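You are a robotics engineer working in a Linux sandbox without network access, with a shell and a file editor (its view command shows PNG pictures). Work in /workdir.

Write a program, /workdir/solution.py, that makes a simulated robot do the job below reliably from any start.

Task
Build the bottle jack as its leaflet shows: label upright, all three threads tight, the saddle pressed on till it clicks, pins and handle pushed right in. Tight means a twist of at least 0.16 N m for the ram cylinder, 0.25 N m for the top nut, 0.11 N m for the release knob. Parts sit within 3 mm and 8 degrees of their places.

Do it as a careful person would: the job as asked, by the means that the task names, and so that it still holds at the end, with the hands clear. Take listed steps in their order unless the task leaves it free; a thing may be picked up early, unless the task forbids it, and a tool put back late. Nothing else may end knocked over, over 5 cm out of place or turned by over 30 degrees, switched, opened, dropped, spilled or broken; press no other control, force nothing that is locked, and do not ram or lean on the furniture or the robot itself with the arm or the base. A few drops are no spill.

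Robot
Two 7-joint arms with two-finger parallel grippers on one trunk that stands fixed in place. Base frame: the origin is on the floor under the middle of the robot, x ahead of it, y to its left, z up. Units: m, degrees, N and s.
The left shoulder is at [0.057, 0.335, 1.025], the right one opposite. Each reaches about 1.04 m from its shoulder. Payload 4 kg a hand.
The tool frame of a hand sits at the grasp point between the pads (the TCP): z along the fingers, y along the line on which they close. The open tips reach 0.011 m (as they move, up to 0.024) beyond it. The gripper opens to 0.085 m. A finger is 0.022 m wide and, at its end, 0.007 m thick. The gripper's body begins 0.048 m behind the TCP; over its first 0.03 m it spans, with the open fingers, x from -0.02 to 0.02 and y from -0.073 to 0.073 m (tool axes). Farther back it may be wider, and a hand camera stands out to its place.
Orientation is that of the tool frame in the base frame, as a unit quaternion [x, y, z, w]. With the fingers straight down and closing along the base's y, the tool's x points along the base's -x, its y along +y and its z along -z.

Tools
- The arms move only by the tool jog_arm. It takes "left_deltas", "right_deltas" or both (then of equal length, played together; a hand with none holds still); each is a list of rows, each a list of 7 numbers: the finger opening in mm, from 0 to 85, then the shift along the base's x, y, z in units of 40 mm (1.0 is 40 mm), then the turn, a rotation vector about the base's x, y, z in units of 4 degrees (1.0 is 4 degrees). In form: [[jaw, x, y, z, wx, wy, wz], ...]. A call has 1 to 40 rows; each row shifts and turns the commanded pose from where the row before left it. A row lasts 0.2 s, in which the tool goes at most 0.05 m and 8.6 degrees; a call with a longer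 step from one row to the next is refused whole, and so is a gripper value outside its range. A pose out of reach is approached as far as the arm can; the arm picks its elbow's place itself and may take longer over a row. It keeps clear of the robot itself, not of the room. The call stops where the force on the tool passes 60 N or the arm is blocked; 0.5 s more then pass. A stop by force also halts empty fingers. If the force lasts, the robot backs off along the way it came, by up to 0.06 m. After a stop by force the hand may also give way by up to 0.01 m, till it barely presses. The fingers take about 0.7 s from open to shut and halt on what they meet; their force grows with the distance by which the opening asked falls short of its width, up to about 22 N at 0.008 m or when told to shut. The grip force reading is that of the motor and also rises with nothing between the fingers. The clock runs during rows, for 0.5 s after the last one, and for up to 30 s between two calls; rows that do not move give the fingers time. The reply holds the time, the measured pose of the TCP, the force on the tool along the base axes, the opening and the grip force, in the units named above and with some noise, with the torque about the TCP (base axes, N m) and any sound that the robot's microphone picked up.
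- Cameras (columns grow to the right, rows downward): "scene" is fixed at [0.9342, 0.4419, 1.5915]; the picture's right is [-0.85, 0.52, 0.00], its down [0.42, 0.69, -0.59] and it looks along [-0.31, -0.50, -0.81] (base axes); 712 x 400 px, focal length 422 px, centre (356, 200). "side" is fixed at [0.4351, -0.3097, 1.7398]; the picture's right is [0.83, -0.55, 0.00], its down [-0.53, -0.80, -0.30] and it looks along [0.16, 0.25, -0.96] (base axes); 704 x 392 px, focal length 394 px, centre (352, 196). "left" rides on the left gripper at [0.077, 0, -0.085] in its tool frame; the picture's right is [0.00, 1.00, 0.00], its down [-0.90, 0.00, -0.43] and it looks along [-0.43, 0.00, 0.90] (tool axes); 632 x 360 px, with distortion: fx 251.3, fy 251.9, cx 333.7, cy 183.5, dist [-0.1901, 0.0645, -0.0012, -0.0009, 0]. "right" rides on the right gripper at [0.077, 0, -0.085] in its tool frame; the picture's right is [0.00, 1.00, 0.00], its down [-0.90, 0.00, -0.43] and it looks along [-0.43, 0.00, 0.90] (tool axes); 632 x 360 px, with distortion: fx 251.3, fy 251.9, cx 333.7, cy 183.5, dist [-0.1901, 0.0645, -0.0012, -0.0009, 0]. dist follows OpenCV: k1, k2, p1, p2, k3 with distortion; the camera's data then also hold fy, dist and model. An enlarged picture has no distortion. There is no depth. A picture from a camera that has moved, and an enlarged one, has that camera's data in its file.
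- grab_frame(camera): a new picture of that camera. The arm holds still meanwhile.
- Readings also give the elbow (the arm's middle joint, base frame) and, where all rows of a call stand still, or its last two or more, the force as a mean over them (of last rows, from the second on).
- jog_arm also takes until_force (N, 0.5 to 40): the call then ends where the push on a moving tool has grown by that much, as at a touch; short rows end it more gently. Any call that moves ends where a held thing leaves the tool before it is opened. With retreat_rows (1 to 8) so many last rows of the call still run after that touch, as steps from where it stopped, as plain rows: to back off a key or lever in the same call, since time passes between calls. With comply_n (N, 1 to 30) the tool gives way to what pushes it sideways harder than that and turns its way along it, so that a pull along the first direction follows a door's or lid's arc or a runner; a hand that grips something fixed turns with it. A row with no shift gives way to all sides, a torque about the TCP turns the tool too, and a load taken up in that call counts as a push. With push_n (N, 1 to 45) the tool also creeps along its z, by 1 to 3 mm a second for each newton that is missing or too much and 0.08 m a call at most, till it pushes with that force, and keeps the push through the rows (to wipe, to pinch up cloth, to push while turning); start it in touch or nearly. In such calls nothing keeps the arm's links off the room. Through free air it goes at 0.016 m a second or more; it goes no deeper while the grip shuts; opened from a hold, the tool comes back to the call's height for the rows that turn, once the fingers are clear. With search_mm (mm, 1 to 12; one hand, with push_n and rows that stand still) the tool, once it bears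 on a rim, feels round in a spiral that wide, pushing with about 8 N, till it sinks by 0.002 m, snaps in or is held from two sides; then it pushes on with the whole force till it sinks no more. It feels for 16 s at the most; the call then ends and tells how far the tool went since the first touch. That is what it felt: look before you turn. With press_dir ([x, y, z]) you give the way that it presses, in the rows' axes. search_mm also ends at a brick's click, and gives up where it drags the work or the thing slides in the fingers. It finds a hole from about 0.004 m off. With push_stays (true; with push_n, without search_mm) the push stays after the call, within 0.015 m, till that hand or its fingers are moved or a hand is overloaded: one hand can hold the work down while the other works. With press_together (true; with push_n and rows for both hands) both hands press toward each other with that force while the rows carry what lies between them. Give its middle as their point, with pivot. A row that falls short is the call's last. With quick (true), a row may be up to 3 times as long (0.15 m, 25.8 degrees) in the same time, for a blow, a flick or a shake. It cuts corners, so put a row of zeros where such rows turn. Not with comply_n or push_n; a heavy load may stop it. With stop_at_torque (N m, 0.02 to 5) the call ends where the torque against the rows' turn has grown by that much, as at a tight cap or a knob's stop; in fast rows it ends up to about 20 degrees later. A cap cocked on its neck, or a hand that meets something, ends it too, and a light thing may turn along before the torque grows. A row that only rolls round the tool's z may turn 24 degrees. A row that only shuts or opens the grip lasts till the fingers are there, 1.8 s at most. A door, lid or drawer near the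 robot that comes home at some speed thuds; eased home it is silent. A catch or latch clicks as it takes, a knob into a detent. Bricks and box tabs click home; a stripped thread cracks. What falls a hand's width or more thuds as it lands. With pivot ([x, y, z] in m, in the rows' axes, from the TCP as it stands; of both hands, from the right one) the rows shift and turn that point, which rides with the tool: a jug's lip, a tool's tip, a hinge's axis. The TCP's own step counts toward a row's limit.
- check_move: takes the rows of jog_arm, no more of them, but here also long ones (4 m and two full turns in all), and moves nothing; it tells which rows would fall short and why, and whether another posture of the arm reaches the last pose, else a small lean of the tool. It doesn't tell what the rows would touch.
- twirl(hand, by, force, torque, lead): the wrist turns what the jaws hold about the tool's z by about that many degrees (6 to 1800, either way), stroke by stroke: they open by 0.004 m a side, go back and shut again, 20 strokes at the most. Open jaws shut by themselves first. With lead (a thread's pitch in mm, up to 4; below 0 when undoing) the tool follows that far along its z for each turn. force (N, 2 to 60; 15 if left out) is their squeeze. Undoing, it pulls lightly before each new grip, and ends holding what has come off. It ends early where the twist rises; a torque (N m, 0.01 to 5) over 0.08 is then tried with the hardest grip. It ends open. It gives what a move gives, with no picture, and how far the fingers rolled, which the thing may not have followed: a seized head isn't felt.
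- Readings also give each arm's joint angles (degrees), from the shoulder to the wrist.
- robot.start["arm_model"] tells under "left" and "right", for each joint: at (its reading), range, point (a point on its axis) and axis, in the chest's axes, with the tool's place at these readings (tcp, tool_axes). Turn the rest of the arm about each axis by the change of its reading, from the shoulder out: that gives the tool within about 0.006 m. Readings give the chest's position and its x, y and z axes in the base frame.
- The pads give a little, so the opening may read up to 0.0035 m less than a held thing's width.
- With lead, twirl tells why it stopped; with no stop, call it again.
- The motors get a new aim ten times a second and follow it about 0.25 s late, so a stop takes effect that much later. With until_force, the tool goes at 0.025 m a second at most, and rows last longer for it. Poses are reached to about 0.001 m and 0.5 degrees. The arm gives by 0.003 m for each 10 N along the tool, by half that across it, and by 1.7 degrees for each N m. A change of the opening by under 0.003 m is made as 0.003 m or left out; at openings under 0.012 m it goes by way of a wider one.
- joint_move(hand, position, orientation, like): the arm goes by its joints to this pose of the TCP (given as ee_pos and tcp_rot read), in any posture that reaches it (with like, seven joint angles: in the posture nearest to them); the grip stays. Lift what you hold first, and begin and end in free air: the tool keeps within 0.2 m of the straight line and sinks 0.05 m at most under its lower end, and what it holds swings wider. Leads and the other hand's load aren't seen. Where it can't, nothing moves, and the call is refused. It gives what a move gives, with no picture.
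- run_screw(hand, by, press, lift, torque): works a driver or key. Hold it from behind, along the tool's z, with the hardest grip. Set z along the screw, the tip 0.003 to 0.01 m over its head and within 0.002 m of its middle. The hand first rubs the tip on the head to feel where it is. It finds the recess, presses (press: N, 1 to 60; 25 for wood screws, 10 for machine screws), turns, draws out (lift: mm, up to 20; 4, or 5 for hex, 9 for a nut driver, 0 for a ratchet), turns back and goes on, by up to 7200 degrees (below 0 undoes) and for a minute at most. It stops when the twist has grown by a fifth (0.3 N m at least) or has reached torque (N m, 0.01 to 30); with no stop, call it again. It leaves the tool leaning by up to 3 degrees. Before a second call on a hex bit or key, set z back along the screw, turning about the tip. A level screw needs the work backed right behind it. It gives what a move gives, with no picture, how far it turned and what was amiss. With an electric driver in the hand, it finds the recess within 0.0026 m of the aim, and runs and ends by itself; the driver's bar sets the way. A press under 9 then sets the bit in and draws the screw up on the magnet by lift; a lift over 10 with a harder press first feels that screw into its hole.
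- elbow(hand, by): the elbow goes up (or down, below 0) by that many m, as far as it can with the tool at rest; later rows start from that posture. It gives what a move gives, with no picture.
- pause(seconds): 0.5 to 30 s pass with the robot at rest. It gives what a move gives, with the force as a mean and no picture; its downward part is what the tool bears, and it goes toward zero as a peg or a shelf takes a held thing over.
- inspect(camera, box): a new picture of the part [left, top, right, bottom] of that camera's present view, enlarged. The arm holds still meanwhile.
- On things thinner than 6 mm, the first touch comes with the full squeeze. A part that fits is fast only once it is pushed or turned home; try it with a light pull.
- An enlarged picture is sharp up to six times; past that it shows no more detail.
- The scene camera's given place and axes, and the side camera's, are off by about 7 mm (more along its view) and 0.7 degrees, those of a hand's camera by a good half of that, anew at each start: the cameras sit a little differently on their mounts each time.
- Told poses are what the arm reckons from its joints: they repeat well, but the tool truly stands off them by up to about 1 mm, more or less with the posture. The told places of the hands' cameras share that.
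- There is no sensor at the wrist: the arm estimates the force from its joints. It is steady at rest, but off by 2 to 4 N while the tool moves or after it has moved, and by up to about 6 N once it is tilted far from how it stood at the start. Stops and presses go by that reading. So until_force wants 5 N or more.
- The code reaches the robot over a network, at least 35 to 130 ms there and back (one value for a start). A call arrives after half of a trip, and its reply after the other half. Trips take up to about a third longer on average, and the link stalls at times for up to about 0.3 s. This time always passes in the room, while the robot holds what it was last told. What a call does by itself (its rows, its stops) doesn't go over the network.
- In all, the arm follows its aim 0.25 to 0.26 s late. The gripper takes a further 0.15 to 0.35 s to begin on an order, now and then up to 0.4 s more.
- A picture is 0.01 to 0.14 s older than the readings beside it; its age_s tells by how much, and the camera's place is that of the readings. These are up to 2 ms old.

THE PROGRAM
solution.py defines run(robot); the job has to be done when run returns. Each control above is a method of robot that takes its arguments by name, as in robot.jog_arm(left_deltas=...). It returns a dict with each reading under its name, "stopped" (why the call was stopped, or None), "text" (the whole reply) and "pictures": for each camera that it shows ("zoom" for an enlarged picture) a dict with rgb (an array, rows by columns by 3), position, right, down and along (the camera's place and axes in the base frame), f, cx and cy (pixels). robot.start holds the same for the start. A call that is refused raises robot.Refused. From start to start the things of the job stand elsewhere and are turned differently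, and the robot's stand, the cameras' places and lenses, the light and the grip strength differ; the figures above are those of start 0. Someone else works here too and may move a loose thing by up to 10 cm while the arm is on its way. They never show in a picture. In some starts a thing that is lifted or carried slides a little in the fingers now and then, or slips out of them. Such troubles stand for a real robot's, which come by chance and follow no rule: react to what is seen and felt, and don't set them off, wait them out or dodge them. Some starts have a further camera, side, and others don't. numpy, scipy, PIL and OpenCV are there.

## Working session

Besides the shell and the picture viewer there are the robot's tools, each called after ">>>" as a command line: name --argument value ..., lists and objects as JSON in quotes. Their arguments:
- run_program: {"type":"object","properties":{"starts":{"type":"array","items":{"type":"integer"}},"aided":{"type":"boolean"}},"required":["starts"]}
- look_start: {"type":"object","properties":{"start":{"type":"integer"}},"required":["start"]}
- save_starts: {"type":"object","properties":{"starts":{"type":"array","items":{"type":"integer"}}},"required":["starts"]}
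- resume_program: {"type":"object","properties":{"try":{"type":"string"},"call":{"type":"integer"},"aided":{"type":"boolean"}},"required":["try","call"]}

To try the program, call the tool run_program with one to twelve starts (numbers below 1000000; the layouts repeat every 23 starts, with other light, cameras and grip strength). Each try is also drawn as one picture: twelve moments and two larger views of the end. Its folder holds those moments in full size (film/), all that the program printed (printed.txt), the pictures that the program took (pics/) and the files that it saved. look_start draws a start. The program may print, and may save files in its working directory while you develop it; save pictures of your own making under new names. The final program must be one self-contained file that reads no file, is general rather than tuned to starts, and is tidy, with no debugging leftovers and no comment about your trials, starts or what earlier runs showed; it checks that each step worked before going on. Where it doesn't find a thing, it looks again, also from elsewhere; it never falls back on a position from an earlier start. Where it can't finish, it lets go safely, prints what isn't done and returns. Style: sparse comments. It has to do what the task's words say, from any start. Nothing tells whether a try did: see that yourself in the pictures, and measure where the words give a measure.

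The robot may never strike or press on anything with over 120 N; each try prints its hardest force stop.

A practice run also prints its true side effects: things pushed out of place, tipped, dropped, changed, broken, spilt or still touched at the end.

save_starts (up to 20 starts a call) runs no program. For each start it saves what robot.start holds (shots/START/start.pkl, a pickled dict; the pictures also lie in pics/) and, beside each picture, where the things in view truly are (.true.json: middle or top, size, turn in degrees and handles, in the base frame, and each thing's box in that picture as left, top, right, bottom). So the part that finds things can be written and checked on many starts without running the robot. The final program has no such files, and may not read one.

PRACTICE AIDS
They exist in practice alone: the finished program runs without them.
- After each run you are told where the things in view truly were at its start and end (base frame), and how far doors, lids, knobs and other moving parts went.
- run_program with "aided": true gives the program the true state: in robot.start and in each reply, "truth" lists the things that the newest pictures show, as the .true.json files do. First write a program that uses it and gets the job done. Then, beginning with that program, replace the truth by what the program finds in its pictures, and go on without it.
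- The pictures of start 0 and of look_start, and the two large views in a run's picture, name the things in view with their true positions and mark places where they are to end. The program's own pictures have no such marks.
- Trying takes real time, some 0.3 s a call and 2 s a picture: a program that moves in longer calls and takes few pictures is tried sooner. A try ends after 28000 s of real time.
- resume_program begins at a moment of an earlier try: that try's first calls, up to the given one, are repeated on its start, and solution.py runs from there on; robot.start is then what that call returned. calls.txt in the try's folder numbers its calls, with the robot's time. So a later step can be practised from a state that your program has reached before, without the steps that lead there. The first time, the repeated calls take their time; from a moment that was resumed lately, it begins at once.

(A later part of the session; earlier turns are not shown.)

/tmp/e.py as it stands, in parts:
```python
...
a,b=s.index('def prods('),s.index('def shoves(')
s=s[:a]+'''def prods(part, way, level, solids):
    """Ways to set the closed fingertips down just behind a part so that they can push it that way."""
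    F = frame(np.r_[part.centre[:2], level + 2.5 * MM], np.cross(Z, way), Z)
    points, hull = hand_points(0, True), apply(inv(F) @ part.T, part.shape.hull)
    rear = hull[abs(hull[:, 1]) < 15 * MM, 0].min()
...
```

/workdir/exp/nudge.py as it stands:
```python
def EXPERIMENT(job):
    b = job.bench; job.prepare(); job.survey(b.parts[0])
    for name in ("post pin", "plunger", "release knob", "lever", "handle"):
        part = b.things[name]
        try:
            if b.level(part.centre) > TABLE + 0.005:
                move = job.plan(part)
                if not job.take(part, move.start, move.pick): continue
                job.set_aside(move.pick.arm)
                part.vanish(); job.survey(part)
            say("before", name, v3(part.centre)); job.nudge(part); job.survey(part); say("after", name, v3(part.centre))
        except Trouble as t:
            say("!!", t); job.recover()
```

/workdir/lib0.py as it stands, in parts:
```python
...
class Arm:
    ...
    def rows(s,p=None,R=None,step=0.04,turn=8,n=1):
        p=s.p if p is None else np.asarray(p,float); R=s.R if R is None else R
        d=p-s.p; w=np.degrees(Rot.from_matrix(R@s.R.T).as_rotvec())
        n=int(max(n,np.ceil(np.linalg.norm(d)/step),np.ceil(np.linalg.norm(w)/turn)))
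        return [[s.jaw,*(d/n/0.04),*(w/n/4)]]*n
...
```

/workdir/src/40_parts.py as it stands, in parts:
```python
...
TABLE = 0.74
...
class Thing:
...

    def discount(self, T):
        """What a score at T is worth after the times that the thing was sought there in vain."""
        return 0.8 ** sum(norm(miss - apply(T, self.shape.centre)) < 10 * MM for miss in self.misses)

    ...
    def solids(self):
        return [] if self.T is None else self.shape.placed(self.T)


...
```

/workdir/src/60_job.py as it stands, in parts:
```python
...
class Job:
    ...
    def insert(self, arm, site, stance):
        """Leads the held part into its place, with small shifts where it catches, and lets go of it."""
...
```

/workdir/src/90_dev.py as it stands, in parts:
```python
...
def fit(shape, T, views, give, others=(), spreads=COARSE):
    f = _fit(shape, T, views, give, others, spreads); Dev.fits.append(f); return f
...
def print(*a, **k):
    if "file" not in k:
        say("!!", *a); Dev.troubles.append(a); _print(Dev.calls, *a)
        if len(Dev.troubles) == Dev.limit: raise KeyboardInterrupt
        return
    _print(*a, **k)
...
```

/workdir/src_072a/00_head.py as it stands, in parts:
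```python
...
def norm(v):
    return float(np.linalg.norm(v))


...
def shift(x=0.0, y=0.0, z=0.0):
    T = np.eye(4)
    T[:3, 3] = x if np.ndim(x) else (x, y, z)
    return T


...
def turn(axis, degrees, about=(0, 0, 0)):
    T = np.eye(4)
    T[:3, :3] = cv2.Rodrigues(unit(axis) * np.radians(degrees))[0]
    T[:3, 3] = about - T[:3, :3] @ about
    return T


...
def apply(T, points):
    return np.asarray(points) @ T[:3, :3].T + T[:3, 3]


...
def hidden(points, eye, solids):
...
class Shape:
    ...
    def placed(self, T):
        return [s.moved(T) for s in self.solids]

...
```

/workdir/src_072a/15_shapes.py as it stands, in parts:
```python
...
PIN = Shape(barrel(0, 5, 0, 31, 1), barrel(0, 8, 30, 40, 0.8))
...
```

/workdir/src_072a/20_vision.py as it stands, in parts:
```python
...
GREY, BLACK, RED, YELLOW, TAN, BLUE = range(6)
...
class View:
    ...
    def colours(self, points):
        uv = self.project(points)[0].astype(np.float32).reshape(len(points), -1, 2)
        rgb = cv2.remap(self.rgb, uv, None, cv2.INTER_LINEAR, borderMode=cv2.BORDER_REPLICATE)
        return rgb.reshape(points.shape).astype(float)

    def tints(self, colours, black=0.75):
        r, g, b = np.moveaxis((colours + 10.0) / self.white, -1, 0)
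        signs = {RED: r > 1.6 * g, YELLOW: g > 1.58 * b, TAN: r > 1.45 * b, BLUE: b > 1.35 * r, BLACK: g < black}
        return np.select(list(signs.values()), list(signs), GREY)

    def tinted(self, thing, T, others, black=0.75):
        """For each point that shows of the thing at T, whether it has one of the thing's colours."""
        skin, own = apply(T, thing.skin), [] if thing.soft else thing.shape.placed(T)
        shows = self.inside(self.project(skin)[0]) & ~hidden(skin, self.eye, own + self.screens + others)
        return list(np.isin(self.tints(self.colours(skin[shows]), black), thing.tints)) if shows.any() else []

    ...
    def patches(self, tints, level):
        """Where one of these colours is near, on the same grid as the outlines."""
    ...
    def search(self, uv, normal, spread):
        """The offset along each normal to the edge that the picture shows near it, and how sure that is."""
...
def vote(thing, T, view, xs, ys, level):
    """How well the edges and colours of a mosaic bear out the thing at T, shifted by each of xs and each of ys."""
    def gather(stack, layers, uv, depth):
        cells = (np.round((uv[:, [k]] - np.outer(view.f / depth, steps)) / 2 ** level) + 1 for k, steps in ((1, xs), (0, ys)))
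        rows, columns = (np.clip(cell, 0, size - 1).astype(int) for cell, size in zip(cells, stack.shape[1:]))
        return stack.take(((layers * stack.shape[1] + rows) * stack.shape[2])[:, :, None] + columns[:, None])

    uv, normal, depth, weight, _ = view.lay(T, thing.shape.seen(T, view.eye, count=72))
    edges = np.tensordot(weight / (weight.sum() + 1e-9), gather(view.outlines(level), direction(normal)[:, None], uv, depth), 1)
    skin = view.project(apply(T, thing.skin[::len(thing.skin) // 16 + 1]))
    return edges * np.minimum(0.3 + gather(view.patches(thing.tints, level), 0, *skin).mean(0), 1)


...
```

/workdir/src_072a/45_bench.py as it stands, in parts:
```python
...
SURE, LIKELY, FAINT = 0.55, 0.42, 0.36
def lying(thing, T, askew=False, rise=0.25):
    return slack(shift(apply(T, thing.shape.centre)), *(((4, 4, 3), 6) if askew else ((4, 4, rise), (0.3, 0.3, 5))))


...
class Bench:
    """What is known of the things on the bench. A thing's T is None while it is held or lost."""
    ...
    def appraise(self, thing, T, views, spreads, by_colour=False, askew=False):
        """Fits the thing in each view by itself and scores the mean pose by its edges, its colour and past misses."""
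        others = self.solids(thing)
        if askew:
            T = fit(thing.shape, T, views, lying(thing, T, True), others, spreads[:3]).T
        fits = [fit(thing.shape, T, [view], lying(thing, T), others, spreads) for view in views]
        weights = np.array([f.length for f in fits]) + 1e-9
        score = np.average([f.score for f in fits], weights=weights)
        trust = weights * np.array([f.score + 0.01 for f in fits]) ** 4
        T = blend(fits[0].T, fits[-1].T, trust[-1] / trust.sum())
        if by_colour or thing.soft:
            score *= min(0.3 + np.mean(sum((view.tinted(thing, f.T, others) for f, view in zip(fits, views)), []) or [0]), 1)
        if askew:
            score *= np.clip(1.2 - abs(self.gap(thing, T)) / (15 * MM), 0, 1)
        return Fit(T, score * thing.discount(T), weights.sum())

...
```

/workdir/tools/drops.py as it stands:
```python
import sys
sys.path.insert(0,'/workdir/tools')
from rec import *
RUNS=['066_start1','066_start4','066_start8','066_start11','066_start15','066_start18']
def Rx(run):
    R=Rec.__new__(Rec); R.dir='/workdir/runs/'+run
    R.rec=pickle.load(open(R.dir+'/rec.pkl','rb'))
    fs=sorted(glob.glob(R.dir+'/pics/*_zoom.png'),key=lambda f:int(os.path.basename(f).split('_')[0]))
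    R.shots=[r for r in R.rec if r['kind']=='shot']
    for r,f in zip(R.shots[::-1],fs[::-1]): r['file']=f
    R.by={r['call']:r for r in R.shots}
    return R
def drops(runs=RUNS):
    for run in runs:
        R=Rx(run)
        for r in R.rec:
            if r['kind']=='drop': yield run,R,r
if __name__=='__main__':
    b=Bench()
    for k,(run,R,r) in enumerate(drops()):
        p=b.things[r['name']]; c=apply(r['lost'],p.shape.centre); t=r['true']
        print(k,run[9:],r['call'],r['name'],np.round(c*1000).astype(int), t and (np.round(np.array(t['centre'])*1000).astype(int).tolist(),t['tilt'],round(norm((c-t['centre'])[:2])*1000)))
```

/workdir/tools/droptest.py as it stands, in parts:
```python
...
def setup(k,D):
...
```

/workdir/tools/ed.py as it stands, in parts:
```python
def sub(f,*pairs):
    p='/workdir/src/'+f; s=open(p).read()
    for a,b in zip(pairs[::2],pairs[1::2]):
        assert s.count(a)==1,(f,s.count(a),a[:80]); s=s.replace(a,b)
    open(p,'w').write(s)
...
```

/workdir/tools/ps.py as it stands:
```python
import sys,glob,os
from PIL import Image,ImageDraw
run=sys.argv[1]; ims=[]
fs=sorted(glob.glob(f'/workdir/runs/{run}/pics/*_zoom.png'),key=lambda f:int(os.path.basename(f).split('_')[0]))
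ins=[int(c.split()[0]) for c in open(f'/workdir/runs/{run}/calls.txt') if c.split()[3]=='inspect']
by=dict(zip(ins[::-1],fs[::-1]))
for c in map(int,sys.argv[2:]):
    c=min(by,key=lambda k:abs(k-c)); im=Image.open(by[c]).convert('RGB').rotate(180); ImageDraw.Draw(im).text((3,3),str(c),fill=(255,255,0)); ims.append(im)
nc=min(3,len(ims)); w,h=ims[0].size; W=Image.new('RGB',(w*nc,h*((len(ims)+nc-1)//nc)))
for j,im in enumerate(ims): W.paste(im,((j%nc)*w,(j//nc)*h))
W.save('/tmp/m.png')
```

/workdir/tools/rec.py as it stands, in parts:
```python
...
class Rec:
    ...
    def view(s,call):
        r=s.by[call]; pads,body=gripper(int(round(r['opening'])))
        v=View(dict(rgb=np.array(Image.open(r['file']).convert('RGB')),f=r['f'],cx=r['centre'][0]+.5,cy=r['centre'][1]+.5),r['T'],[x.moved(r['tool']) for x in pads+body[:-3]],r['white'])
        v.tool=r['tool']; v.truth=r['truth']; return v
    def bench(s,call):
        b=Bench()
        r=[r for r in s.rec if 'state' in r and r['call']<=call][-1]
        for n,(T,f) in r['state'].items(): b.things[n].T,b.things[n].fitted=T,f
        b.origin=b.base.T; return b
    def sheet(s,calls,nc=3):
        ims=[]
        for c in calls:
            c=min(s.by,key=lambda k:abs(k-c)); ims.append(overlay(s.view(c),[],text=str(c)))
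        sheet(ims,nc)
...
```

```bash
cd /workdir && for r in 072_start8 072_start4; do grep -n "" runs/$r/log.txt | sed -n '18,70p' | cut -c1-190; echo; done
```

```text
18:  59    36  identify handle 0.74  rough [0.8] zoom [0.74] [ 564.5 -308.5  777.7] yaw -43 t90 e[-1.5  0.5 -0.3] y2 t4
19:  61    36  identify ram cylinder 0.62  rough [0.55, 0.55, 0.39, 0.39] zoom [0.62] [645.2 381.4 755.9] yaw -91 t90 e[-1.8 -0.6 -0.1] y-12 t90
20:  63    36   label -89 True True
21:  63    36  identify oil tank 0.74  rough [0.81, 0.45, 0.32, 0.12] zoom [0.74] [694.3  -5.8 790. ] yaw -89 t0 e[-1.7  0.2 -0. ] y-179 t0
22:  65    36  identify lever 0.63  rough [0.63, 0.4, 0.36, 0.23] zoom [0.63] [405.3 -50.2 752.7] yaw 25 t0 e[-1.7 -0.2 -0.3] y-65 t0
23:  67    36  identify saddle 0.56  rough [0.67, 0.52, 0.22, 0.21] zoom [0.56] [ 620.9 -106.3  750. ] yaw -0 t0 e[-2.1  0.7 -0. ] y-88 t0
24:  69    36  identify release knob 0.59  rough [0.67, 0.24, 0.2, 0.18] zoom [0.59] [677.6 -76.4 753.5] yaw -0 t0 e[-2.4  0.6  0.5] y-46 t0
25:  69    36 survey 54s missing []
26:  69    36 PLAN post pin to goal right tilt 0/0 w16 cost 3.3 1s
27:  82   102  spot post pin s0.72/0.72x1 moved [0.9 0.  0.1] e[-0.8 -0.  -0.1] y-88 t0
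28:  84   106   squeeze [(0.0, 15.9, 40.3)] F [-1.9 -0.3 -0.3] off [-0.4  0.   0.5]
29:  94   120   load post pin True s0.68/0.68x1 slid [-0.3 -0.  -0. ] [-0. -0. -0.] e[-0.  -0.5 -0.1] y90 t6
30:  95   123   let go at [-80.5  14.1 175.9] F [-0.9 -0.1  0.4]
31: 128   152  identify post pin 0  rough [0.47] zoom [0.29] 
32: 128   152  identify post pin 0  rough [0.18] zoom [] 
33: 132   152  identify post pin 0  rough [0.28, 0.28, 0.17, 0.15] zoom [0.43, 0.14] 
34: 140   152  identify post pin 0 askew rough [0.32, 0.31, 0.3, 0.28] zoom [0.13, 0.15, 0.14, 0.14] 
35: 140   152 survey 24s missing ['post pin']
36: 164   171  identify post pin 0  rough [0.44] zoom [0.27] 
37: 164   171  identify post pin 0  rough [0.2] zoom [] 
38: 166   171  identify post pin 0.53  rough [0.45, 0.21, 0.2, 0.19] zoom [0.53] [460.2   4.5 746.8] yaw 0 t84 e[-1.8  0.5 -0.2] y90 t6
39: 168   171  identify post pin 0 askew rough [0.29, 0.22, 0.17, 0.16] zoom [0.18] 
40: 168   171 survey 22s missing []
41: 168   171 before post pin [460.2   4.5 746.8]
42: 182   221  NUDGE post pin [460.2   4.5 746.8] [478.2  75.  747. ]
43: 208   233  identify post pin 0  rough [0.49] zoom [0.24] 
44: 210   233  identify post pin 0  rough [0.26] zoom [0.16] 
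45: 212   233  identify post pin 0  rough [0.41, 0.21, 0.18, 0.18] zoom [0.47] 
46: 214   233  identify post pin 0 askew rough [0.4, 0.25, 0.23, 0.21] zoom [0.46] 
47: 214   233 survey 23s missing ['post pin']
48: 245   271  identify post pin 0  rough [0.47] zoom [0.25] 
49: 245   271  identify post pin 0  rough [0.23] zoom [] 
50: 247   271  identify post pin 0  rough [0.31, 0.2, 0.17, 0.16] zoom [0.42] 
51: 251   271  identify post pin 0 askew rough [0.33, 0.31, 0.23, 0.21] zoom [0.4, 0.33] 
52: 251   271 survey 23s missing ['post pin']
53: 275   288  identify post pin 0  rough [0.46] zoom [0.29] 
54: 275   288  identify post pin 0  rough [0.16] zoom [] 
55: 281   288  identify post pin 0  rough [0.39, 0.28, 0.25, 0.18] zoom [0.46, 0.14, 0.33] 
56: 285   288  identify post pin 0 askew rough [0.44, 0.39, 0.21, 0.2] zoom [0.47, 0.47] 
57: 285   288 survey 24s missing ['post pin']
58: 309   307  identify post pin 0  rough [0.43] zoom [0.25] 
59: 309   307  identify post pin 0  rough [0.24] zoom [] 
60: 311   307  identify post pin 0  rough [0.37, 0.23, 0.2, 0.19] zoom [0.42] 
61: 315   307  identify post pin 0 askew rough [0.39, 0.29, 0.23, 0.22] zoom [0.41, 0.43] 
62: 315   307 survey 22s missing ['post pin']
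63: 339   324  identify post pin 0  rough [0.49] zoom [0.26] 
64: 339   324  identify post pin 0  rough [0.24] zoom [] 
65: 341   324  identify post pin 0  rough [0.38, 0.21, 0.2, 0.17] zoom [0.47] 
66: 347   324  identify post pin 0 askew rough [0.4, 0.27, 0.26, 0.22] zoom [0.46, 0.44, 0.32] 
67: 347   324 survey 24s missing ['post pin']
68: 371   342  identify post pin 0  rough [0.48] zoom [0.29] 
69: 371   342  identify post pin 0  rough [0.19] zoom [] 
70: 373   342  identify post pin 0  rough [0.28, 0.2, 0.19, 0.17] zoom [0.37] 

18:  54    17  identify handle 0.74  rough [0.78] zoom [0.74] [ 593.3 -381.   777.7] yaw 172 t90 e[-1.7 -1.  -0.3] y-6 t4
19:  56    17  identify ram cylinder 0.67  rough [0.66, 0.46, 0.45, 0.32] zoom [0.67] [403.5 -51.  755.9] yaw 93 t90 e[-0.5 -0.  -0.1] y-177 t90
20:  58    17   label -96 True True
21:  58    17  identify oil tank 0.73  rough [0.77, 0.17, 0.1, 0.09] zoom [0.73] [711.2  38.4 790. ] yaw -96 t0 e[-0.8 -0.6 -0. ] y175 t0
22:  60    17  identify top nut 0.67  rough [0.67, 0.47, 0.25, 0.2] zoom [0.67] [398.7  38.3 753. ] yaw 41 t0 e[-1.3  0.3  0. ] y-19 t0
23:  62    17  identify release knob 0.69  rough [0.76, 0.27, 0.19, 0.17] zoom [0.69] [ 683.7 -128.3  753.5] yaw -0 t0 e[-1.3 -0.3  0.5] y163 t0
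24:  62    17 survey 51s missing []
25:  62    17 PLAN post pin to goal right tilt 0/0 w16 cost 2.3 0s
26:  75    82  spot post pin s0.72/0.72x1 moved [0.8 0.8 0.1] e[ 0.1  0.3 -0.1] y-96 t0
27:  77    86   squeeze [(0.0, 16.0, 36.3)] F [-0.8 -0.4  0.3] off [ 0.4 -0.1 -0.2]
28:  89   104   load post pin True s0.65/0.65x2 slid [-0.2 -0.   0. ] [-0.  -0.1 -0. ] e[0.7 0.7 0.5] y90 t6
29:  90   107   let go at [-80.2  53.9 155.3] F [0.2 0.2 1.6]
30: 123   137  identify post pin 0  rough [0.48] zoom [0.3] 
31: 123   137  identify post pin 0  rough [0.22] zoom [] 
32: 125   137  identify post pin 0  rough [0.3, 0.24, 0.15, 0.15] zoom [0.4] 
33: 133   137  identify post pin 0 askew rough [0.37, 0.36, 0.29, 0.28] zoom [0.18, 0.21, 0.15, 0.15] 
34: 133   137 survey 25s missing ['post pin']
35: 157   158  identify post pin 0  rough [0.38] zoom [0.26] 
36: 159   158  identify post pin 0  rough [0.27] zoom [0.16] 
37: 161   158  identify post pin 0  rough [0.39, 0.23, 0.23, 0.21] zoom [0.48] 
38: 163   158  identify post pin 0 askew rough [0.27, 0.17, 0.17, 0.17] zoom [0.14] 
39: 163   158 survey 24s missing ['post pin']
40: 187   178  identify post pin 0  rough [0.51] zoom [0.29] 
41: 187   178  identify post pin 0  rough [0.22] zoom [] 
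42: 189   178  identify post pin 0  rough [0.32, 0.22, 0.21, 0.15] zoom [0.37] 
43: 197   178  identify post pin 0 askew rough [0.29, 0.28, 0.28, 0.25] zoom [0.1, 0.16, 0.23, 0.1] 
44: 197   178 survey 26s missing ['post pin']
45: 221   199  identify post pin 0  rough [0.43] zoom [0.29] 
46: 221   199  identify post pin 0  rough [0.19] zoom [] 
47: 223   199  identify post pin 0  rough [0.31, 0.18, 0.16, 0.16] zoom [0.44] 
48: 225   199  identify post pin 0 askew rough [0.3, 0.23, 0.16, 0.14] zoom [0.14] 
49: 225   199 survey 23s missing ['post pin']
50: 249   218  identify post pin 0  rough [0.48] zoom [0.29] 
51: 249   218  identify post pin 0  rough [0.19] zoom [] 
52: 251   218  identify post pin 0  rough [0.32, 0.16, 0.16, 0.14] zoom [0.39] 
53: 257   218  identify post pin 0 askew rough [0.3, 0.27, 0.25, 0.25] zoom [0.17, 0.09, 0.12] 
54: 257   218 survey 23s missing ['post pin']
55: 281   239  identify post pin 0  rough [0.38] zoom [0.26] 
56: 283   239  identify post pin 0  rough [0.27] zoom [0.15] 
57: 285   239  identify post pin 0  rough [0.39, 0.23, 0.22, 0.21] zoom [0.48] 
58: 287   239  identify post pin 0 askew rough [0.31, 0.2, 0.19, 0.19] zoom [0.18] 
59: 287   239 survey 24s missing ['post pin']
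60: 287   239 Traceback (most recent call last):
61:  File "solution.py", line 2416, in run
62:    try: (EXPERIMENT or Job.run)(make(robot))
63:         ~~~~~~~~~~~~~~~~~~~~~~~^^^^^^^^^^^^^
64:  File "solution.py", line 2429, in EXPERIMENT
65:    part.vanish(); job.survey(part)
66:                   ~~~~~~~~~~^^^^^^
67:  File "solution.py", line 2284, in <lambda>
68:    f = getattr(cls, name); setattr(cls, name, lambda *a, **k: g(f, *a, **k))
69:                                                               ~^^^^^^^^^^^^
70:  File "solution.py", line 2372, in _
```

```bash
cd /workdir && cat tools/rec.py; sed -n 13,60p tools/dev.py; cat tools/droptest.py; python3 tools/ps.py 072_start4 124 125 160 161 188 189
```

```text
import sys,os
sys.path.insert(0,'/workdir/tools')
from dev import *
class Rec:
    def __init__(s,run):
        s.dir=sorted(glob.glob('/workdir/runs/*_start*'))[-1] if run=='-' else sorted(glob.glob(f'/workdir/runs/{run}*'))[0]
        s.rec=pickle.load(open(s.dir+'/rec.pkl','rb'))
        fs=sorted(glob.glob(s.dir+'/pics/*_zoom.png'),key=lambda f:int(os.path.basename(f).split('_')[0]))
        s.shots=[r for r in s.rec if r['kind']=='shot']
        if len(fs)!=len(s.shots): print('count',len(fs),len(s.shots))
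        for r,f in zip(s.shots[::-1],fs[::-1]): r['file']=f
        s.by={r['call']:r for r in s.shots}
    def view(s,call):
        r=s.by[call]; pads,body=gripper(int(round(r['opening'])))
        v=View(dict(rgb=np.array(Image.open(r['file']).convert('RGB')),f=r['f'],cx=r['centre'][0]+.5,cy=r['centre'][1]+.5),r['T'],[x.moved(r['tool']) for x in pads+body[:-3]],r['white'])
        v.tool=r['tool']; v.truth=r['truth']; return v
    def bench(s,call):
        b=Bench()
        r=[r for r in s.rec if 'state' in r and r['call']<=call][-1]
        for n,(T,f) in r['state'].items(): b.things[n].T,b.things[n].fitted=T,f
        b.origin=b.base.T; return b
    def sheet(s,calls,nc=3):
        ims=[]
        for c in calls:
            c=min(s.by,key=lambda k:abs(k-c)); ims.append(overlay(s.view(c),[],text=str(c)))
        sheet(ims,nc)
if __name__=='__main__':
    Rec(sys.argv[1]).sheet([int(a) for a in sys.argv[2:]],min(3,len(sys.argv)-2))
def mosaics(R,call):
    out=[]; pads,body=gripper(85)
    for r in [r for r in R.rec if r['kind']=='mosaic' and r['call']<=call][-2:]:
        rgb=cv2.imdecode(r['png'],1); v=View(dict(rgb=rgb,f=r['f'],cx=r['centre'][0]+.5,cy=r['centre'][1]+.5),r['T'],[x.moved(r['tool']) for x in pads+body[:-3]],r['white'])
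        v.blank=np.unpackbits(r['blank'])[:rgb.shape[0]*rgb.shape[1]].reshape(rgb.shape[:2])>0
        H,W=rgb.shape[:2]; G=np.stack([*np.meshgrid(np.arange(W),np.arange(H))],-1).reshape(-1,2); P=apply(v.T,np.c_[(G-v.centre)/v.f,np.ones(len(G))]*(v.eye[2]-TABLE))
        v.blank=cv2.dilate((cv2.dilate(hidden(P,v.eye,v.screens).reshape(H,W).astype(np.uint8),np.ones((7,7)))|v.blank).astype(np.uint8),np.ones((5,5)))>0; out.append(v)
    return out
    if view.size[0]==632: im=im.rotate(180)
    ImageDraw.Draw(im).text((3,3),text,fill=(255,255,0))
    return im
def sheet(ims,nc=3,out='/tmp/m.png',scale=1):
    w=max(i.size[0] for i in ims); h=max(i.size[1] for i in ims)
    W=Image.new('RGB',(w*nc,h*((len(ims)+nc-1)//nc)))
    for j,im in enumerate(ims): W.paste(im,((j%nc)*w,(j//nc)*h))
    if scale!=1: W=W.resize((int(W.size[0]*scale),int(W.size[1]*scale)),Image.LANCZOS)
    W.save(out)
def show(T): return f"{(pos(T)*1000).round(2)} rv {np.degrees(rotvec(T)).round(2)}"
from scipy.optimize import least_squares
def toolpose(pic): return camera_pose(pic)@inv(MOUNT)
def mkview(e,D=None):
    D=EYE if D is None else D
    tool=toolpose(e['pic']); pads,body=gripper(int(round(e['w']*1000)))
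    v=View(e['pic'],tool@D@MOUNT,[s.moved(tool) for s in pads+body[:-3]]); v.tool=tool
    return v
import builtins
def dimfit(build,P,free,T,views,give,cam=False,spreads=(2,1.2,.7,.4,.25,.2),others=(),eps=0.3,D=None,quiet=False):
    """free dims + pose (+ camera correction) + per-picture shift"""
    P=dict(P); D=EYE.copy() if D is None else D; T0=T.copy(); P0=dict(P)
    groups={}; gi=[groups.setdefault(tuple(np.round(pos(v.tool),3)),len(groups)) for v in views]
    E=np.zeros((len(groups),3))
    for sp in np.repeat(spreads,2):
        sh=build(**P); rows=[]; rhs=[]; ws=[]
        dd=[]
        for k in free:
            for h in (0.003,-0.003):
                s2=build(**{**P,k:P[k]+h})
                if len(s2.at)==len(sh.at): break
            dd.append((s2.at-sh.at)/h)
        index={tuple(a):i for i,a in enumerate(np.c_[sh.at,sh.along])}
        n=6+len(free)+6+3*len(groups); sc=[]
        for v,g in zip(views,gi):
            if cam: v.T=v.tool@D@MOUNT
            base=v.T.copy(); v.T=shift(E[g])@v.T
            e=sh.seen(T,v.eye,[*v.screens,*others]); ins=v.lay(T,e)[4]
            J,off,w,sure=match(v,T,e,sp*MM); v.T=base
            if not len(off): continue
            ids=np.array([index[tuple(a)] for a in np.c_[e.at,e.along][ins]])
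            A=np.zeros((len(off),n)); A[:,:6]=J
            for j,d in enumerate(dd): A[:,6+j]=(J[:,:3]*d[ids]).sum(1)
            if cam:
                M=inv(v.tool@D)@T; pl=J[:,:3]@M[:3,:3].T; at=apply(M,e.at[ins]); A[:,6+len(free):12+len(free)]=-np.c_[pl,np.cross(at,pl)]
            A[:,12+len(free)+3*g:15+len(free)+3*g]=-J[:,:3]@T[:3,:3].T
            rows.append(A); rhs.append(off); ws.append(w*sure/(6*MM*(sp*MM)**2)); sc.append(w@sure/w.sum())
        A=np.vstack(rows); b=np.concatenate(rhs); w=np.concatenate(ws)
        pr=1/np.r_[np.maximum(give,1e-6),[3.]*len(free),slack(4,4,4,.5,.5,.5),[eps*MM]*E.size]**2
import sys,time
sys.path.insert(0,'/workdir/tools')
from drops import *
class FakeArm:
    def __init__(s,R,call,k):
        name=('left','right')[k]; s.R=R
        s.calls=[c for c in range(call-18,call+3) if c in R.by and R.by[c]['arm']==name]
        s.views={}
    def shoot(s,pts,border=8):
        best=None
        for c in s.calls:
            if c not in s.views: s.views[c]=s.R.view(c)
            v=s.views[c]; v.white=s.white; ins=v.inside(v.project(pts)[0]).mean(); key=(round(ins,1),v.f)
            if best is None or key>best[0]: best=(key,v)
        return best[1]
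def setup(k,D):
    run,R,r=D[k]
    b=R.bench(r['call']); p=b.things[r['name']]; mos=mosaics(R,r['call'])
    for j in range(k):
        if D[j][0]==run and 'pin' in D[j][2]['name'] and os.path.exists(f'/tmp/dt/{j}.pkl'): b.things[D[j][2]['name']].T=pickle.load(open(f'/tmp/dt/{j}.pkl','rb'))[0]
    for t in b.things.values():
        if t.T is not None and t is not p: b.claim(t,mos)
    p.last=apply(r['lost'],p.shape.centre); arms=[FakeArm(R,r['call'],j) for j in (0,1)]
    for a,m in zip(arms,mos): a.white=m.white
    return b,p,mos,arms
if __name__=='__main__':
    D=list(drops()); os.makedirs('/tmp/dt',exist_ok=True)
    for k in map(int,sys.argv[1:]):
        run,R,r=D[k]
        if not r['true']: continue
        b,p,mos,arms=setup(k,D); c=np.array(r['true']['centre']); t0=time.time(); sc=[]
        idf=b.identify
        def identify(thing,*a,**kw):
            s=idf(thing,*a,**kw); sc.append(f"{s:.2f}"+(f"@{norm(p.centre-c)*1000:.0f}" if s else '')); return s
        b.identify=identify
        board,seat=b.things[p.seat[0]].T,p.seat[1]
        if not b.identify(p,[board@seat],mos,arms,LIKELY): b.search(p,mos,arms,LIKELY)
        print(k,p.name,f'{time.time()-t0:.0f}s',*sc,'NONE' if p.T is None else f"e{np.round((p.centre-c)*1000,1)} t{angle(p.T[:3,2],Z):.0f} gap {b.gap(p,p.T)*1000:.1f}",'true',r['true']['tilt'],flush=True)
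        pickle.dump((p.T,p.askew),open(f'/tmp/dt/{k}.pkl','wb'))
```

View /tmp/m.png

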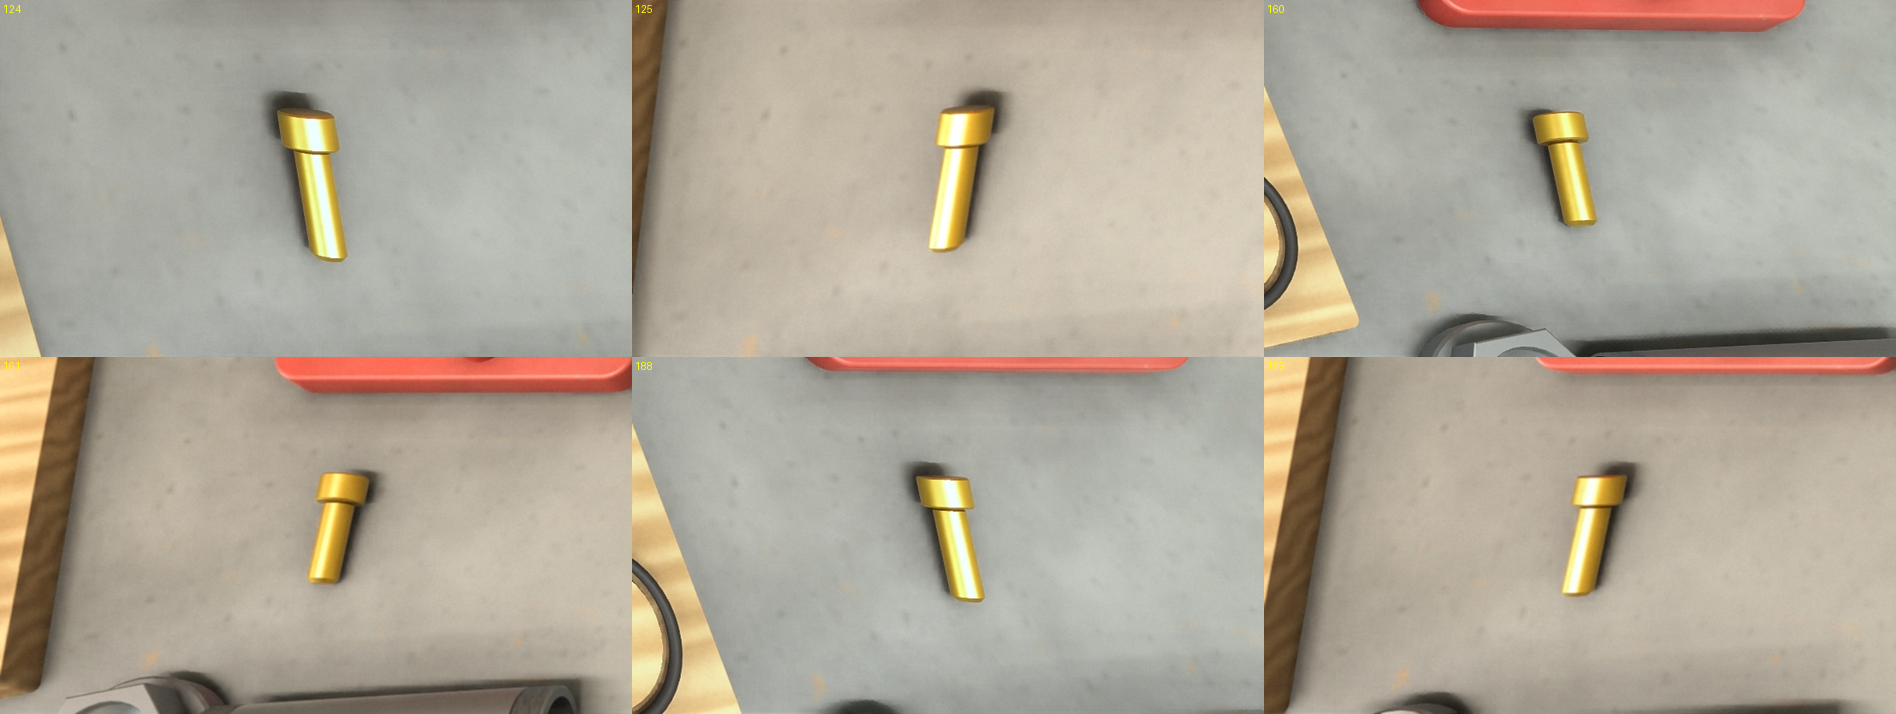

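```bash
cd /workdir && cat > /tmp/t.py <<'E'
import sys; sys.path.insert(0,'/workdir/tools')
from drops import *
for run,c0,yaw,calls in (('072_start4',(0.482,-0.006),0,(124,125,160,161,188,189,222,223)),('072_start8',(0.458,0.075),-149,(211,212,246,247,310,311))):
    R=Rx(run); b=R.bench(calls[0]); p=b.things['post pin']; p.T=None
    for c in calls:
        v=R.view(c); fs=[fit(PIN,T,[v],lying(p,T),[],(3,2,1,.6,.4)) for y in (yaw,yaw+180) for T in [shift(*c0,TABLE)@turn(Z,y)@p.rests[0][0]]]
        f=max(fs,key=lambda f:f.score); skin=apply(f.T,p.skin); sh=~hidden(skin,v.eye,PIN.placed(f.T)); col=v.colours(skin[sh]); t=v.tints(col)
        print(run,c,round(f.score,2),'tints',np.bincount(t,minlength=6),'clipped',(col[:,:2].min(1)>240).sum(),(col.max(1)>250).sum(),v.white, np.round(col[t==GREY].mean(0)))
E
export OMP_NUM_THREADS=1 OPENBLAS_NUM_THREADS=1; python3 /tmp/t.py
```

```text
072_start4 124 0.74 tints [14  5  0 14 18  0] clipped 5 5 [156. 158. 152.] [197. 200. 168.]
072_start4 125 0.69 tints [15  7  0 12 16  0] clipped 7 7 [172. 164. 149.] [217. 207. 185.]
072_start4 160 0.67 tints [10  3  0 20 15  0] clipped 1 1 [153. 156. 149.] [168. 163. 137.]
072_start4 161 0.66 tints [ 9  3  0 20 16  0] clipped 0 6 [174. 167. 151.] [165. 148. 121.]
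072_start4 188 0.71 tints [ 8  8  0 12 24  0] clipped 6 1 [171. 174. 166.] [177. 175. 160.]
072_start4 189 0.7 tints [14  6  0 12 22  0] clipped 6 7 [179. 171. 156.] [206. 198. 169.]
072_start4 222 0.7 tints [ 8  3  0 21 22  0] clipped 0 0 [163. 166. 159.] [179. 180. 147.]
072_start4 223 0.7 tints [13  2  1 13 23  0] clipped 7 7 [183. 175. 159.] [220. 208. 174.]
072_start8 211 0.65 tints [14  4  0 22  9  0] clipped 1 0 [125. 124. 119.] [140. 131. 113.]
072_start8 212 0.66 tints [12  2  0 17 16  0] clipped 5 7 [126. 123. 120.] [152. 142. 122.]
072_start8 246 0.59 tints [ 9  7  0 12 21  0] clipped 0 0 [126. 124. 119.] [123. 117. 103.]
072_start8 247 0.64 tints [ 9  4  0 23  8  0] clipped 1 3 [134. 131. 127.] [121. 111.  96.]
072_start8 310 0.6 tints [11  7  0 16 17  0] clipped 0 0 [126. 125. 119.] [135. 127. 113.]
072_start8 311 0.64 tints [10  2  1 20 13  0] clipped 0 0 [126. 123. 119.] [129. 120. 107.]
```

```bash
cd /workdir && cat > tools/colourstat.py <<'E'
import sys,time
sys.path.insert(0,'/workdir/tools')
from droptest import *
D=list(drops())
for k in map(int,sys.argv[1:]):
    run,R,r=D[k]
    if not r['true']: continue
    b,p,mos,arms=setup(k,D); c=np.array(r['true']['centre']); rows=[]
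    ap=Bench.appraise
    def appraise(thing,T,views,spreads,by_colour=False,askew=False):
        f=ap(b,thing,T,views,spreads,by_colour,askew)
        if thing is p and by_colour:
            fr=np.mean(sum((v.tinted(p,f.T,b.solids(p)) for v in views),[]) or [0])
            rows.append((len(spreads),norm(apply(f.T,p.shape.centre)-c)<0.008,f.score,f.score/min(0.3+fr,1),fr))
        return f
    b.appraise=appraise; b.search(p,mos,arms,LIKELY)
    def best(n,t,key): 
        x=[q for q in rows if q[0]==n and q[1]==t]; 
        if not x: return '      -       '
        q=max(x,key=lambda q:q[key]); return f"{q[2]:.2f}={q[3]:.2f}*{q[4]:.2f}"
    print(f"{k:2d} {p.name:13s} true rough {best(3,True,2)} zoom {best(4,True,2)} | false rough {best(3,False,2)} {best(3,False,3)} zoom {best(4,False,2)}",flush=True)
E
export OMP_NUM_THREADS=1 OPENBLAS_NUM_THREADS=1; mkdir -p /tmp/dt; ls /tmp/dt | wc -l; (timeout 570 python3 tools/colourstat.py $(seq 0 36) > /tmp/r1 2>&1 & timeout 570 python3 tools/colourstat.py $(seq 37 73) > /tmp/r2 2>&1; wait); cat /tmp/r1 /tmp/r2 | sort -k2,3
```

```text
69
 8 O-ring        true rough 0.87=0.87*0.96 zoom 0.67=0.67*0.88 | false rough 0.35=0.43*0.53 0.34=0.45*0.45 zoom       -       
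20 O-ring        true rough 0.84=0.84*1.00 zoom 0.81=0.81*1.00 | false rough 0.60=0.60*0.92 0.60=0.60*0.92 zoom 0.49=0.49*0.86
41 O-ring        true rough 0.89=0.89*1.00 zoom 0.76=0.76*1.00 | false rough 0.54=0.69*0.48 0.54=0.69*0.48 zoom 0.41=0.43*0.65
51 O-ring        true rough 0.78=0.78*0.85 zoom 0.75=0.75*0.92 | false rough 0.39=0.40*0.67 0.39=0.40*0.67 zoom 0.37=0.37*0.81
69 O-ring        true rough 0.70=0.70*0.81 zoom 0.71=0.71*0.97 | false rough 0.71=0.84*0.54 0.71=0.84*0.54 zoom 0.64=0.76*0.54
 5 handle        true rough 0.80=0.80*0.86 zoom 0.73=0.73*0.87 | false rough 0.56=0.56*0.92 0.56=0.56*0.92 zoom 0.48=0.48*0.74
21 handle        true rough 0.81=0.81*0.93 zoom 0.78=0.78*0.93 | false rough 0.47=0.47*0.72 0.47=0.47*0.72 zoom 0.36=0.36*0.70
40 handle        true rough 0.78=0.78*0.97 zoom 0.76=0.76*0.96 | false rough 0.43=0.43*0.86 0.43=0.43*0.86 zoom 0.41=0.41*0.70
67 handle        true rough 0.79=0.79*0.99 zoom 0.75=0.75*0.98 | false rough 0.53=0.53*0.96 0.53=0.53*0.96 zoom 0.46=0.46*0.97
 9 lever         true rough 0.64=0.64*1.00 zoom 0.71=0.71*1.00 | false rough 0.42=0.42*1.00 0.42=0.42*1.00 zoom       -       
19 lever         true rough 0.54=0.54*0.88 zoom 0.56=0.56*0.86 | false rough 0.37=0.37*0.92 0.37=0.37*0.92 zoom       -       
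46 lever         true rough 0.62=0.62*0.80 zoom 0.57=0.57*0.80 | false rough 0.42=0.42*0.80 0.42=0.42*0.80 zoom       -       
52 lever         true rough 0.67=0.67*1.00 zoom 0.69=0.69*1.00 | false rough 0.45=0.45*1.00 0.45=0.45*1.00 zoom       -       
64 lever         true rough 0.39=0.39*1.00 zoom 0.41=0.41*1.00 | false rough 0.28=0.28*0.81 0.28=0.28*0.81 zoom 0.26=0.26*0.81
11 oil tank      true rough 0.79=0.79*0.83 zoom 0.70=0.70*0.82 | false rough 0.33=0.34*0.67 0.33=0.34*0.67 zoom       -       
23 oil tank      true rough 0.73=0.73*0.92 zoom 0.69=0.69*0.91 | false rough 0.31=0.31*0.70 0.31=0.31*0.70 zoom       -       
47 oil tank      true rough 0.83=0.83*0.95 zoom 0.74=0.74*0.93 | false rough 0.39=0.39*0.88 0.39=0.39*0.88 zoom       -       
 6 plunger       true rough       -        zoom       -        | false rough 0.38=0.38*0.95 0.38=0.38*0.95 zoom 0.38=0.38*0.95
13 plunger       true rough       -        zoom       -        | false rough 0.38=0.38*1.00 0.38=0.38*1.00 zoom 0.32=0.32*1.00
26 plunger       true rough       -        zoom       -        | false rough 0.42=0.42*1.00 0.42=0.42*1.00 zoom 0.33=0.33*1.00
43 plunger       true rough 0.60=0.60*0.95 zoom 0.60=0.60*0.96 | false rough 0.46=0.46*0.98 0.46=0.46*0.98 zoom 0.41=0.41*0.97
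 1 plunger pin   true rough 0.56=0.56*0.69 zoom 0.61=0.65*0.64 | false rough 0.35=0.35*0.69 0.26=0.36*0.41 zoom 0.21=0.21*0.73
16 plunger pin   true rough 0.59=0.61*0.67 zoom 0.62=0.67*0.63 | false rough 0.34=0.46*0.43 0.34=0.46*0.43 zoom 0.24=0.30*0.49
24 plunger pin   true rough       -        zoom       -        | false rough 0.17=0.34*0.20 0.11=0.36*0.00 zoom       -       
38 plunger pin   true rough 0.52=0.55*0.65 zoom 0.57=0.57*0.80 | false rough 0.31=0.33*0.62 0.14=0.47*0.00 zoom 0.23=0.26*0.58
55 plunger pin   true rough 0.63=0.63*0.80 zoom 0.55=0.55*0.69 | false rough 0.41=0.42*0.67 0.40=0.43*0.63 zoom 0.24=0.27*0.59
68 plunger pin   true rough 0.51=0.51*0.82 zoom 0.61=0.61*0.84 | false rough 0.36=0.36*0.73 0.12=0.39*0.00 zoom 0.27=0.27*0.76
 2 post pin      true rough 0.58=0.60*0.66 zoom 0.63=0.67*0.64 | false rough 0.31=0.34*0.63 0.13=0.43*0.00 zoom       -       
15 post pin      true rough 0.39=0.57*0.40 zoom 0.55=0.78*0.40 | false rough 0.29=0.40*0.42 0.29=0.40*0.42 zoom 0.20=0.29*0.39
28 post pin      true rough 0.63=0.71*0.59 zoom 0.62=0.68*0.62 | false rough 0.26=0.38*0.38 0.26=0.38*0.38 zoom 0.15=0.19*0.51
37 post pin      true rough 0.70=0.70*0.86 zoom 0.67=0.67*0.81 | false rough 0.40=0.40*0.81 0.33=0.42*0.49 zoom 0.29=0.29*0.72
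50 post pin      true rough 0.57=0.70*0.52 zoom 0.61=0.70*0.57 | false rough 0.25=0.30*0.52 0.13=0.43*0.00 zoom       -       
10 ram           true rough 0.72=0.72*0.98 zoom 0.55=0.55*0.97 | false rough 0.42=0.42*0.97 0.42=0.42*0.97 zoom       -       
22 ram           true rough 0.66=0.66*1.00 zoom 0.55=0.55*1.00 | false rough 0.50=0.50*1.00 0.50=0.50*1.00 zoom       -       
49 ram           true rough 0.76=0.76*1.00 zoom 0.61=0.61*1.00 | false rough 0.40=0.40*0.90 0.40=0.40*0.90 zoom       -       
48 ram cylinder  true rough 0.57=0.57*1.00 zoom 0.54=0.54*1.00 | false rough 0.45=0.45*1.00 0.45=0.45*1.00 zoom 0.27=0.27*1.00
 7 release knob  true rough 0.40=0.40*0.96 zoom 0.29=0.29*0.98 | false rough 0.46=0.46*1.00 0.46=0.46*1.00 zoom 0.43=0.43*1.00
12 release knob  true rough 0.64=0.64*1.00 zoom 0.61=0.61*1.00 | false rough 0.47=0.47*1.00 0.47=0.47*1.00 zoom 0.35=0.35*1.00
25 release knob  true rough 0.50=0.50*0.93 zoom 0.44=0.44*0.94 | false rough 0.46=0.46*0.94 0.46=0.46*0.94 zoom 0.27=0.27*0.93
42 release knob  true rough 0.60=0.60*1.00 zoom 0.60=0.60*1.00 | false rough 0.40=0.40*1.00 0.40=0.40*1.00 zoom       -       
54 release knob  true rough 0.64=0.64*0.94 zoom 0.63=0.63*0.96 | false rough 0.49=0.49*0.87 0.28=0.58*0.17 zoom       -       
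65 release knob  true rough 0.59=0.59*0.97 zoom 0.56=0.56*0.98 | false rough 0.48=0.48*0.98 0.18=0.48*0.07 zoom       -       
 4 saddle        true rough 0.46=0.46*0.78 zoom 0.26=0.26*0.72 | false rough 0.56=0.56*0.75 0.56=0.56*0.75 zoom 0.47=0.47*1.00
17 saddle        true rough 0.68=0.68*0.78 zoom 0.69=0.69*0.76 | false rough 0.54=0.54*1.00 0.54=0.54*1.00 zoom       -       
29 saddle        true rough 0.68=0.68*0.98 zoom 0.58=0.58*0.99 | false rough 0.56=0.56*0.87 0.56=0.56*0.87 zoom       -       
39 saddle        true rough 0.65=0.65*0.99 zoom 0.66=0.66*1.00 | false rough 0.46=0.46*0.99 0.46=0.46*0.99 zoom 0.47=0.47*1.00
56 saddle        true rough 0.68=0.68*1.00 zoom 0.60=0.60*1.00 | false rough 0.35=0.35*1.00 0.19=0.64*0.00 zoom 0.26=0.26*0.83
 3 top nut       true rough 0.61=0.61*1.00 zoom 0.62=0.62*1.00 | false rough 0.37=0.37*1.00 0.37=0.37*1.00 zoom       -       
14 top nut       true rough 0.66=0.66*1.00 zoom 0.68=0.68*1.00 | false rough 0.31=0.31*1.00 0.19=0.31*0.31 zoom       -       
45 top nut       true rough 0.67=0.67*1.00 zoom 0.68=0.68*0.98 | false rough 0.39=0.39*1.00 0.39=0.39*1.00 zoom       -       
57 top nut       true rough 0.70=0.70*1.00 zoom 0.73=0.73*1.00 | false rough 0.27=0.27*1.00 0.17=0.35*0.19 zoom       -       
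66 top nut       true rough 0.67=0.67*0.86 zoom 0.59=0.59*0.84 | false rough 0.33=0.34*0.68 0.31=0.34*0.62 zoom 0.19=0.19*0.71
 0 wiper ring    true rough 0.77=0.77*1.00 zoom 0.60=0.60*1.00 | false rough 0.16=0.54*0.00 0.16=0.54*0.00 zoom       -       
18 wiper ring    true rough 0.82=0.82*1.00 zoom 0.59=0.59*1.00 | false rough 0.11=0.38*0.00 0.11=0.38*0.00 zoom       -       
27 wiper ring    true rough 0.94=0.94*1.00 zoom 0.86=0.86*1.00 | false rough 0.47=0.47*0.69 0.47=0.47*0.69 zoom       -       
44 wiper ring    true rough 0.87=0.87*1.00 zoom 0.78=0.78*1.00 | false rough 0.37=0.43*0.55 0.37=0.43*0.55 zoom       -       
53 wiper ring    true rough 0.90=0.90*1.00 zoom 0.78=0.78*1.00 | false rough 0.14=0.48*0.00 0.14=0.48*0.00 zoom       -       
63 wiper ring    true rough 0.87=0.87*1.00 zoom 0.74=0.74*0.99 | false rough 0.63=0.65*0.68 0.63=0.65*0.68 zoom       -       
```

```bash
cd /workdir && cat > /tmp/e.py <<'E'
import sys; sys.path.insert(0,'tools')
from ed import *
sub('40_parts.py','''    def discount(self, T):''','''    def tinge(self, share):
        """What a score is worth where that share of the thing shows its colours; gleaming brass shows little."""
        return np.minimum(0.3 + share * (2.5 if self.shape is PIN else 1), 1)

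    def discount(self, T):''')
sub('20_vision.py','''np.minimum(0.3 + gather(view.patches(thing.tints, level), 0, *skin).mean(0), 1)''','''thing.tinge(gather(view.patches(thing.tints, level), 0, *skin).mean(0))''')
sub('45_bench.py','''min(0.3 + np.mean(sum((view.tinted(thing, f.T, others) for f, view in zip(fits, views)), []) or [0]), 1)''','''thing.tinge(np.mean(sum((view.tinted(thing, f.T, others) for f, view in zip(fits, views)), []) or [0]))''')
E
python3 /tmp/e.py; export OMP_NUM_THREADS=1 OPENBLAS_NUM_THREADS=1; (python3 tools/droptest.py 1 16 24 38 55 68 > /tmp/r1 & python3 tools/droptest.py 2 15 28 37 50 70 > /tmp/r2; wait); cat /tmp/r1 /tmp/r2; python3 - <<'E'
import sys; sys.path.insert(0,'/workdir/tools')
from drops import *
D=list(drops()); run,R,r=D[24]; print(run,r['call'],r['true']); R.sheet([r['call']+1,r['call']+2],2)
E
sh tools/mk.sh - exp/nudge.py
```

```text
1 plunger pin 7s 0.00 0.61@1 0.00 e[ 0.8 -0.5 -0.2] t85 gap -0.6 true 128
16 plunger pin 7s 0.00 0.00 0.62@2 e[-1.7 -0.1 -0.1] t117 gap -0.3 true 37
24 plunger pin 7s 0.00 0.00 0.00 NONE true 150
38 plunger pin 7s 0.00 0.00 0.57@2 e[ 0.4 -1.1 -1.8] t104 gap -1.2 true 16
55 plunger pin 7s 0.00 0.55@2 0.00 e[ 1.2 -0.9 -0.2] t85 gap 0.3 true 16
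68 plunger pin 7s 0.00 0.61@2 0.00 e[-1.2 -1.5 -0.2] t84 gap -0.8 true 8
2 post pin 8s 0.00 0.63@0 0.00 e[-0.2  0.1 -0. ] t180 gap -0.0 true 90
15 post pin 8s 0.00 0.68@1 0.00 e[-1.3 -0.1 -0.2] t84 gap -0.0 true 165
28 post pin 7s 0.00 0.67@2 0.00 e[-1.7  0.5 -0.2] t84 gap -0.0 true 30
37 post pin 7s 0.00 0.67@0 0.00 e[-0.1  0.1 -0.2] t85 gap 0.2 true 13
50 post pin 7s 0.00 0.68@2 0.00 e[ 1.  -1.6 -0.2] t84 gap 0.0 true 109
70 post pin 7s 0.00 0.51@1 0.00 e[-0.3 -0.5 -0.2] t85 gap -0.0 true 119
066_start8 125 {'name': 'clevis pin', 'centre': [0.385, -0.238, 0.747], 'size': [0.016, 0.04, 0.016], 'yaw': -87.0, 'tilt': 150, 'foot_top_z': [0.734, 0.76]}
2436 solution.py
```

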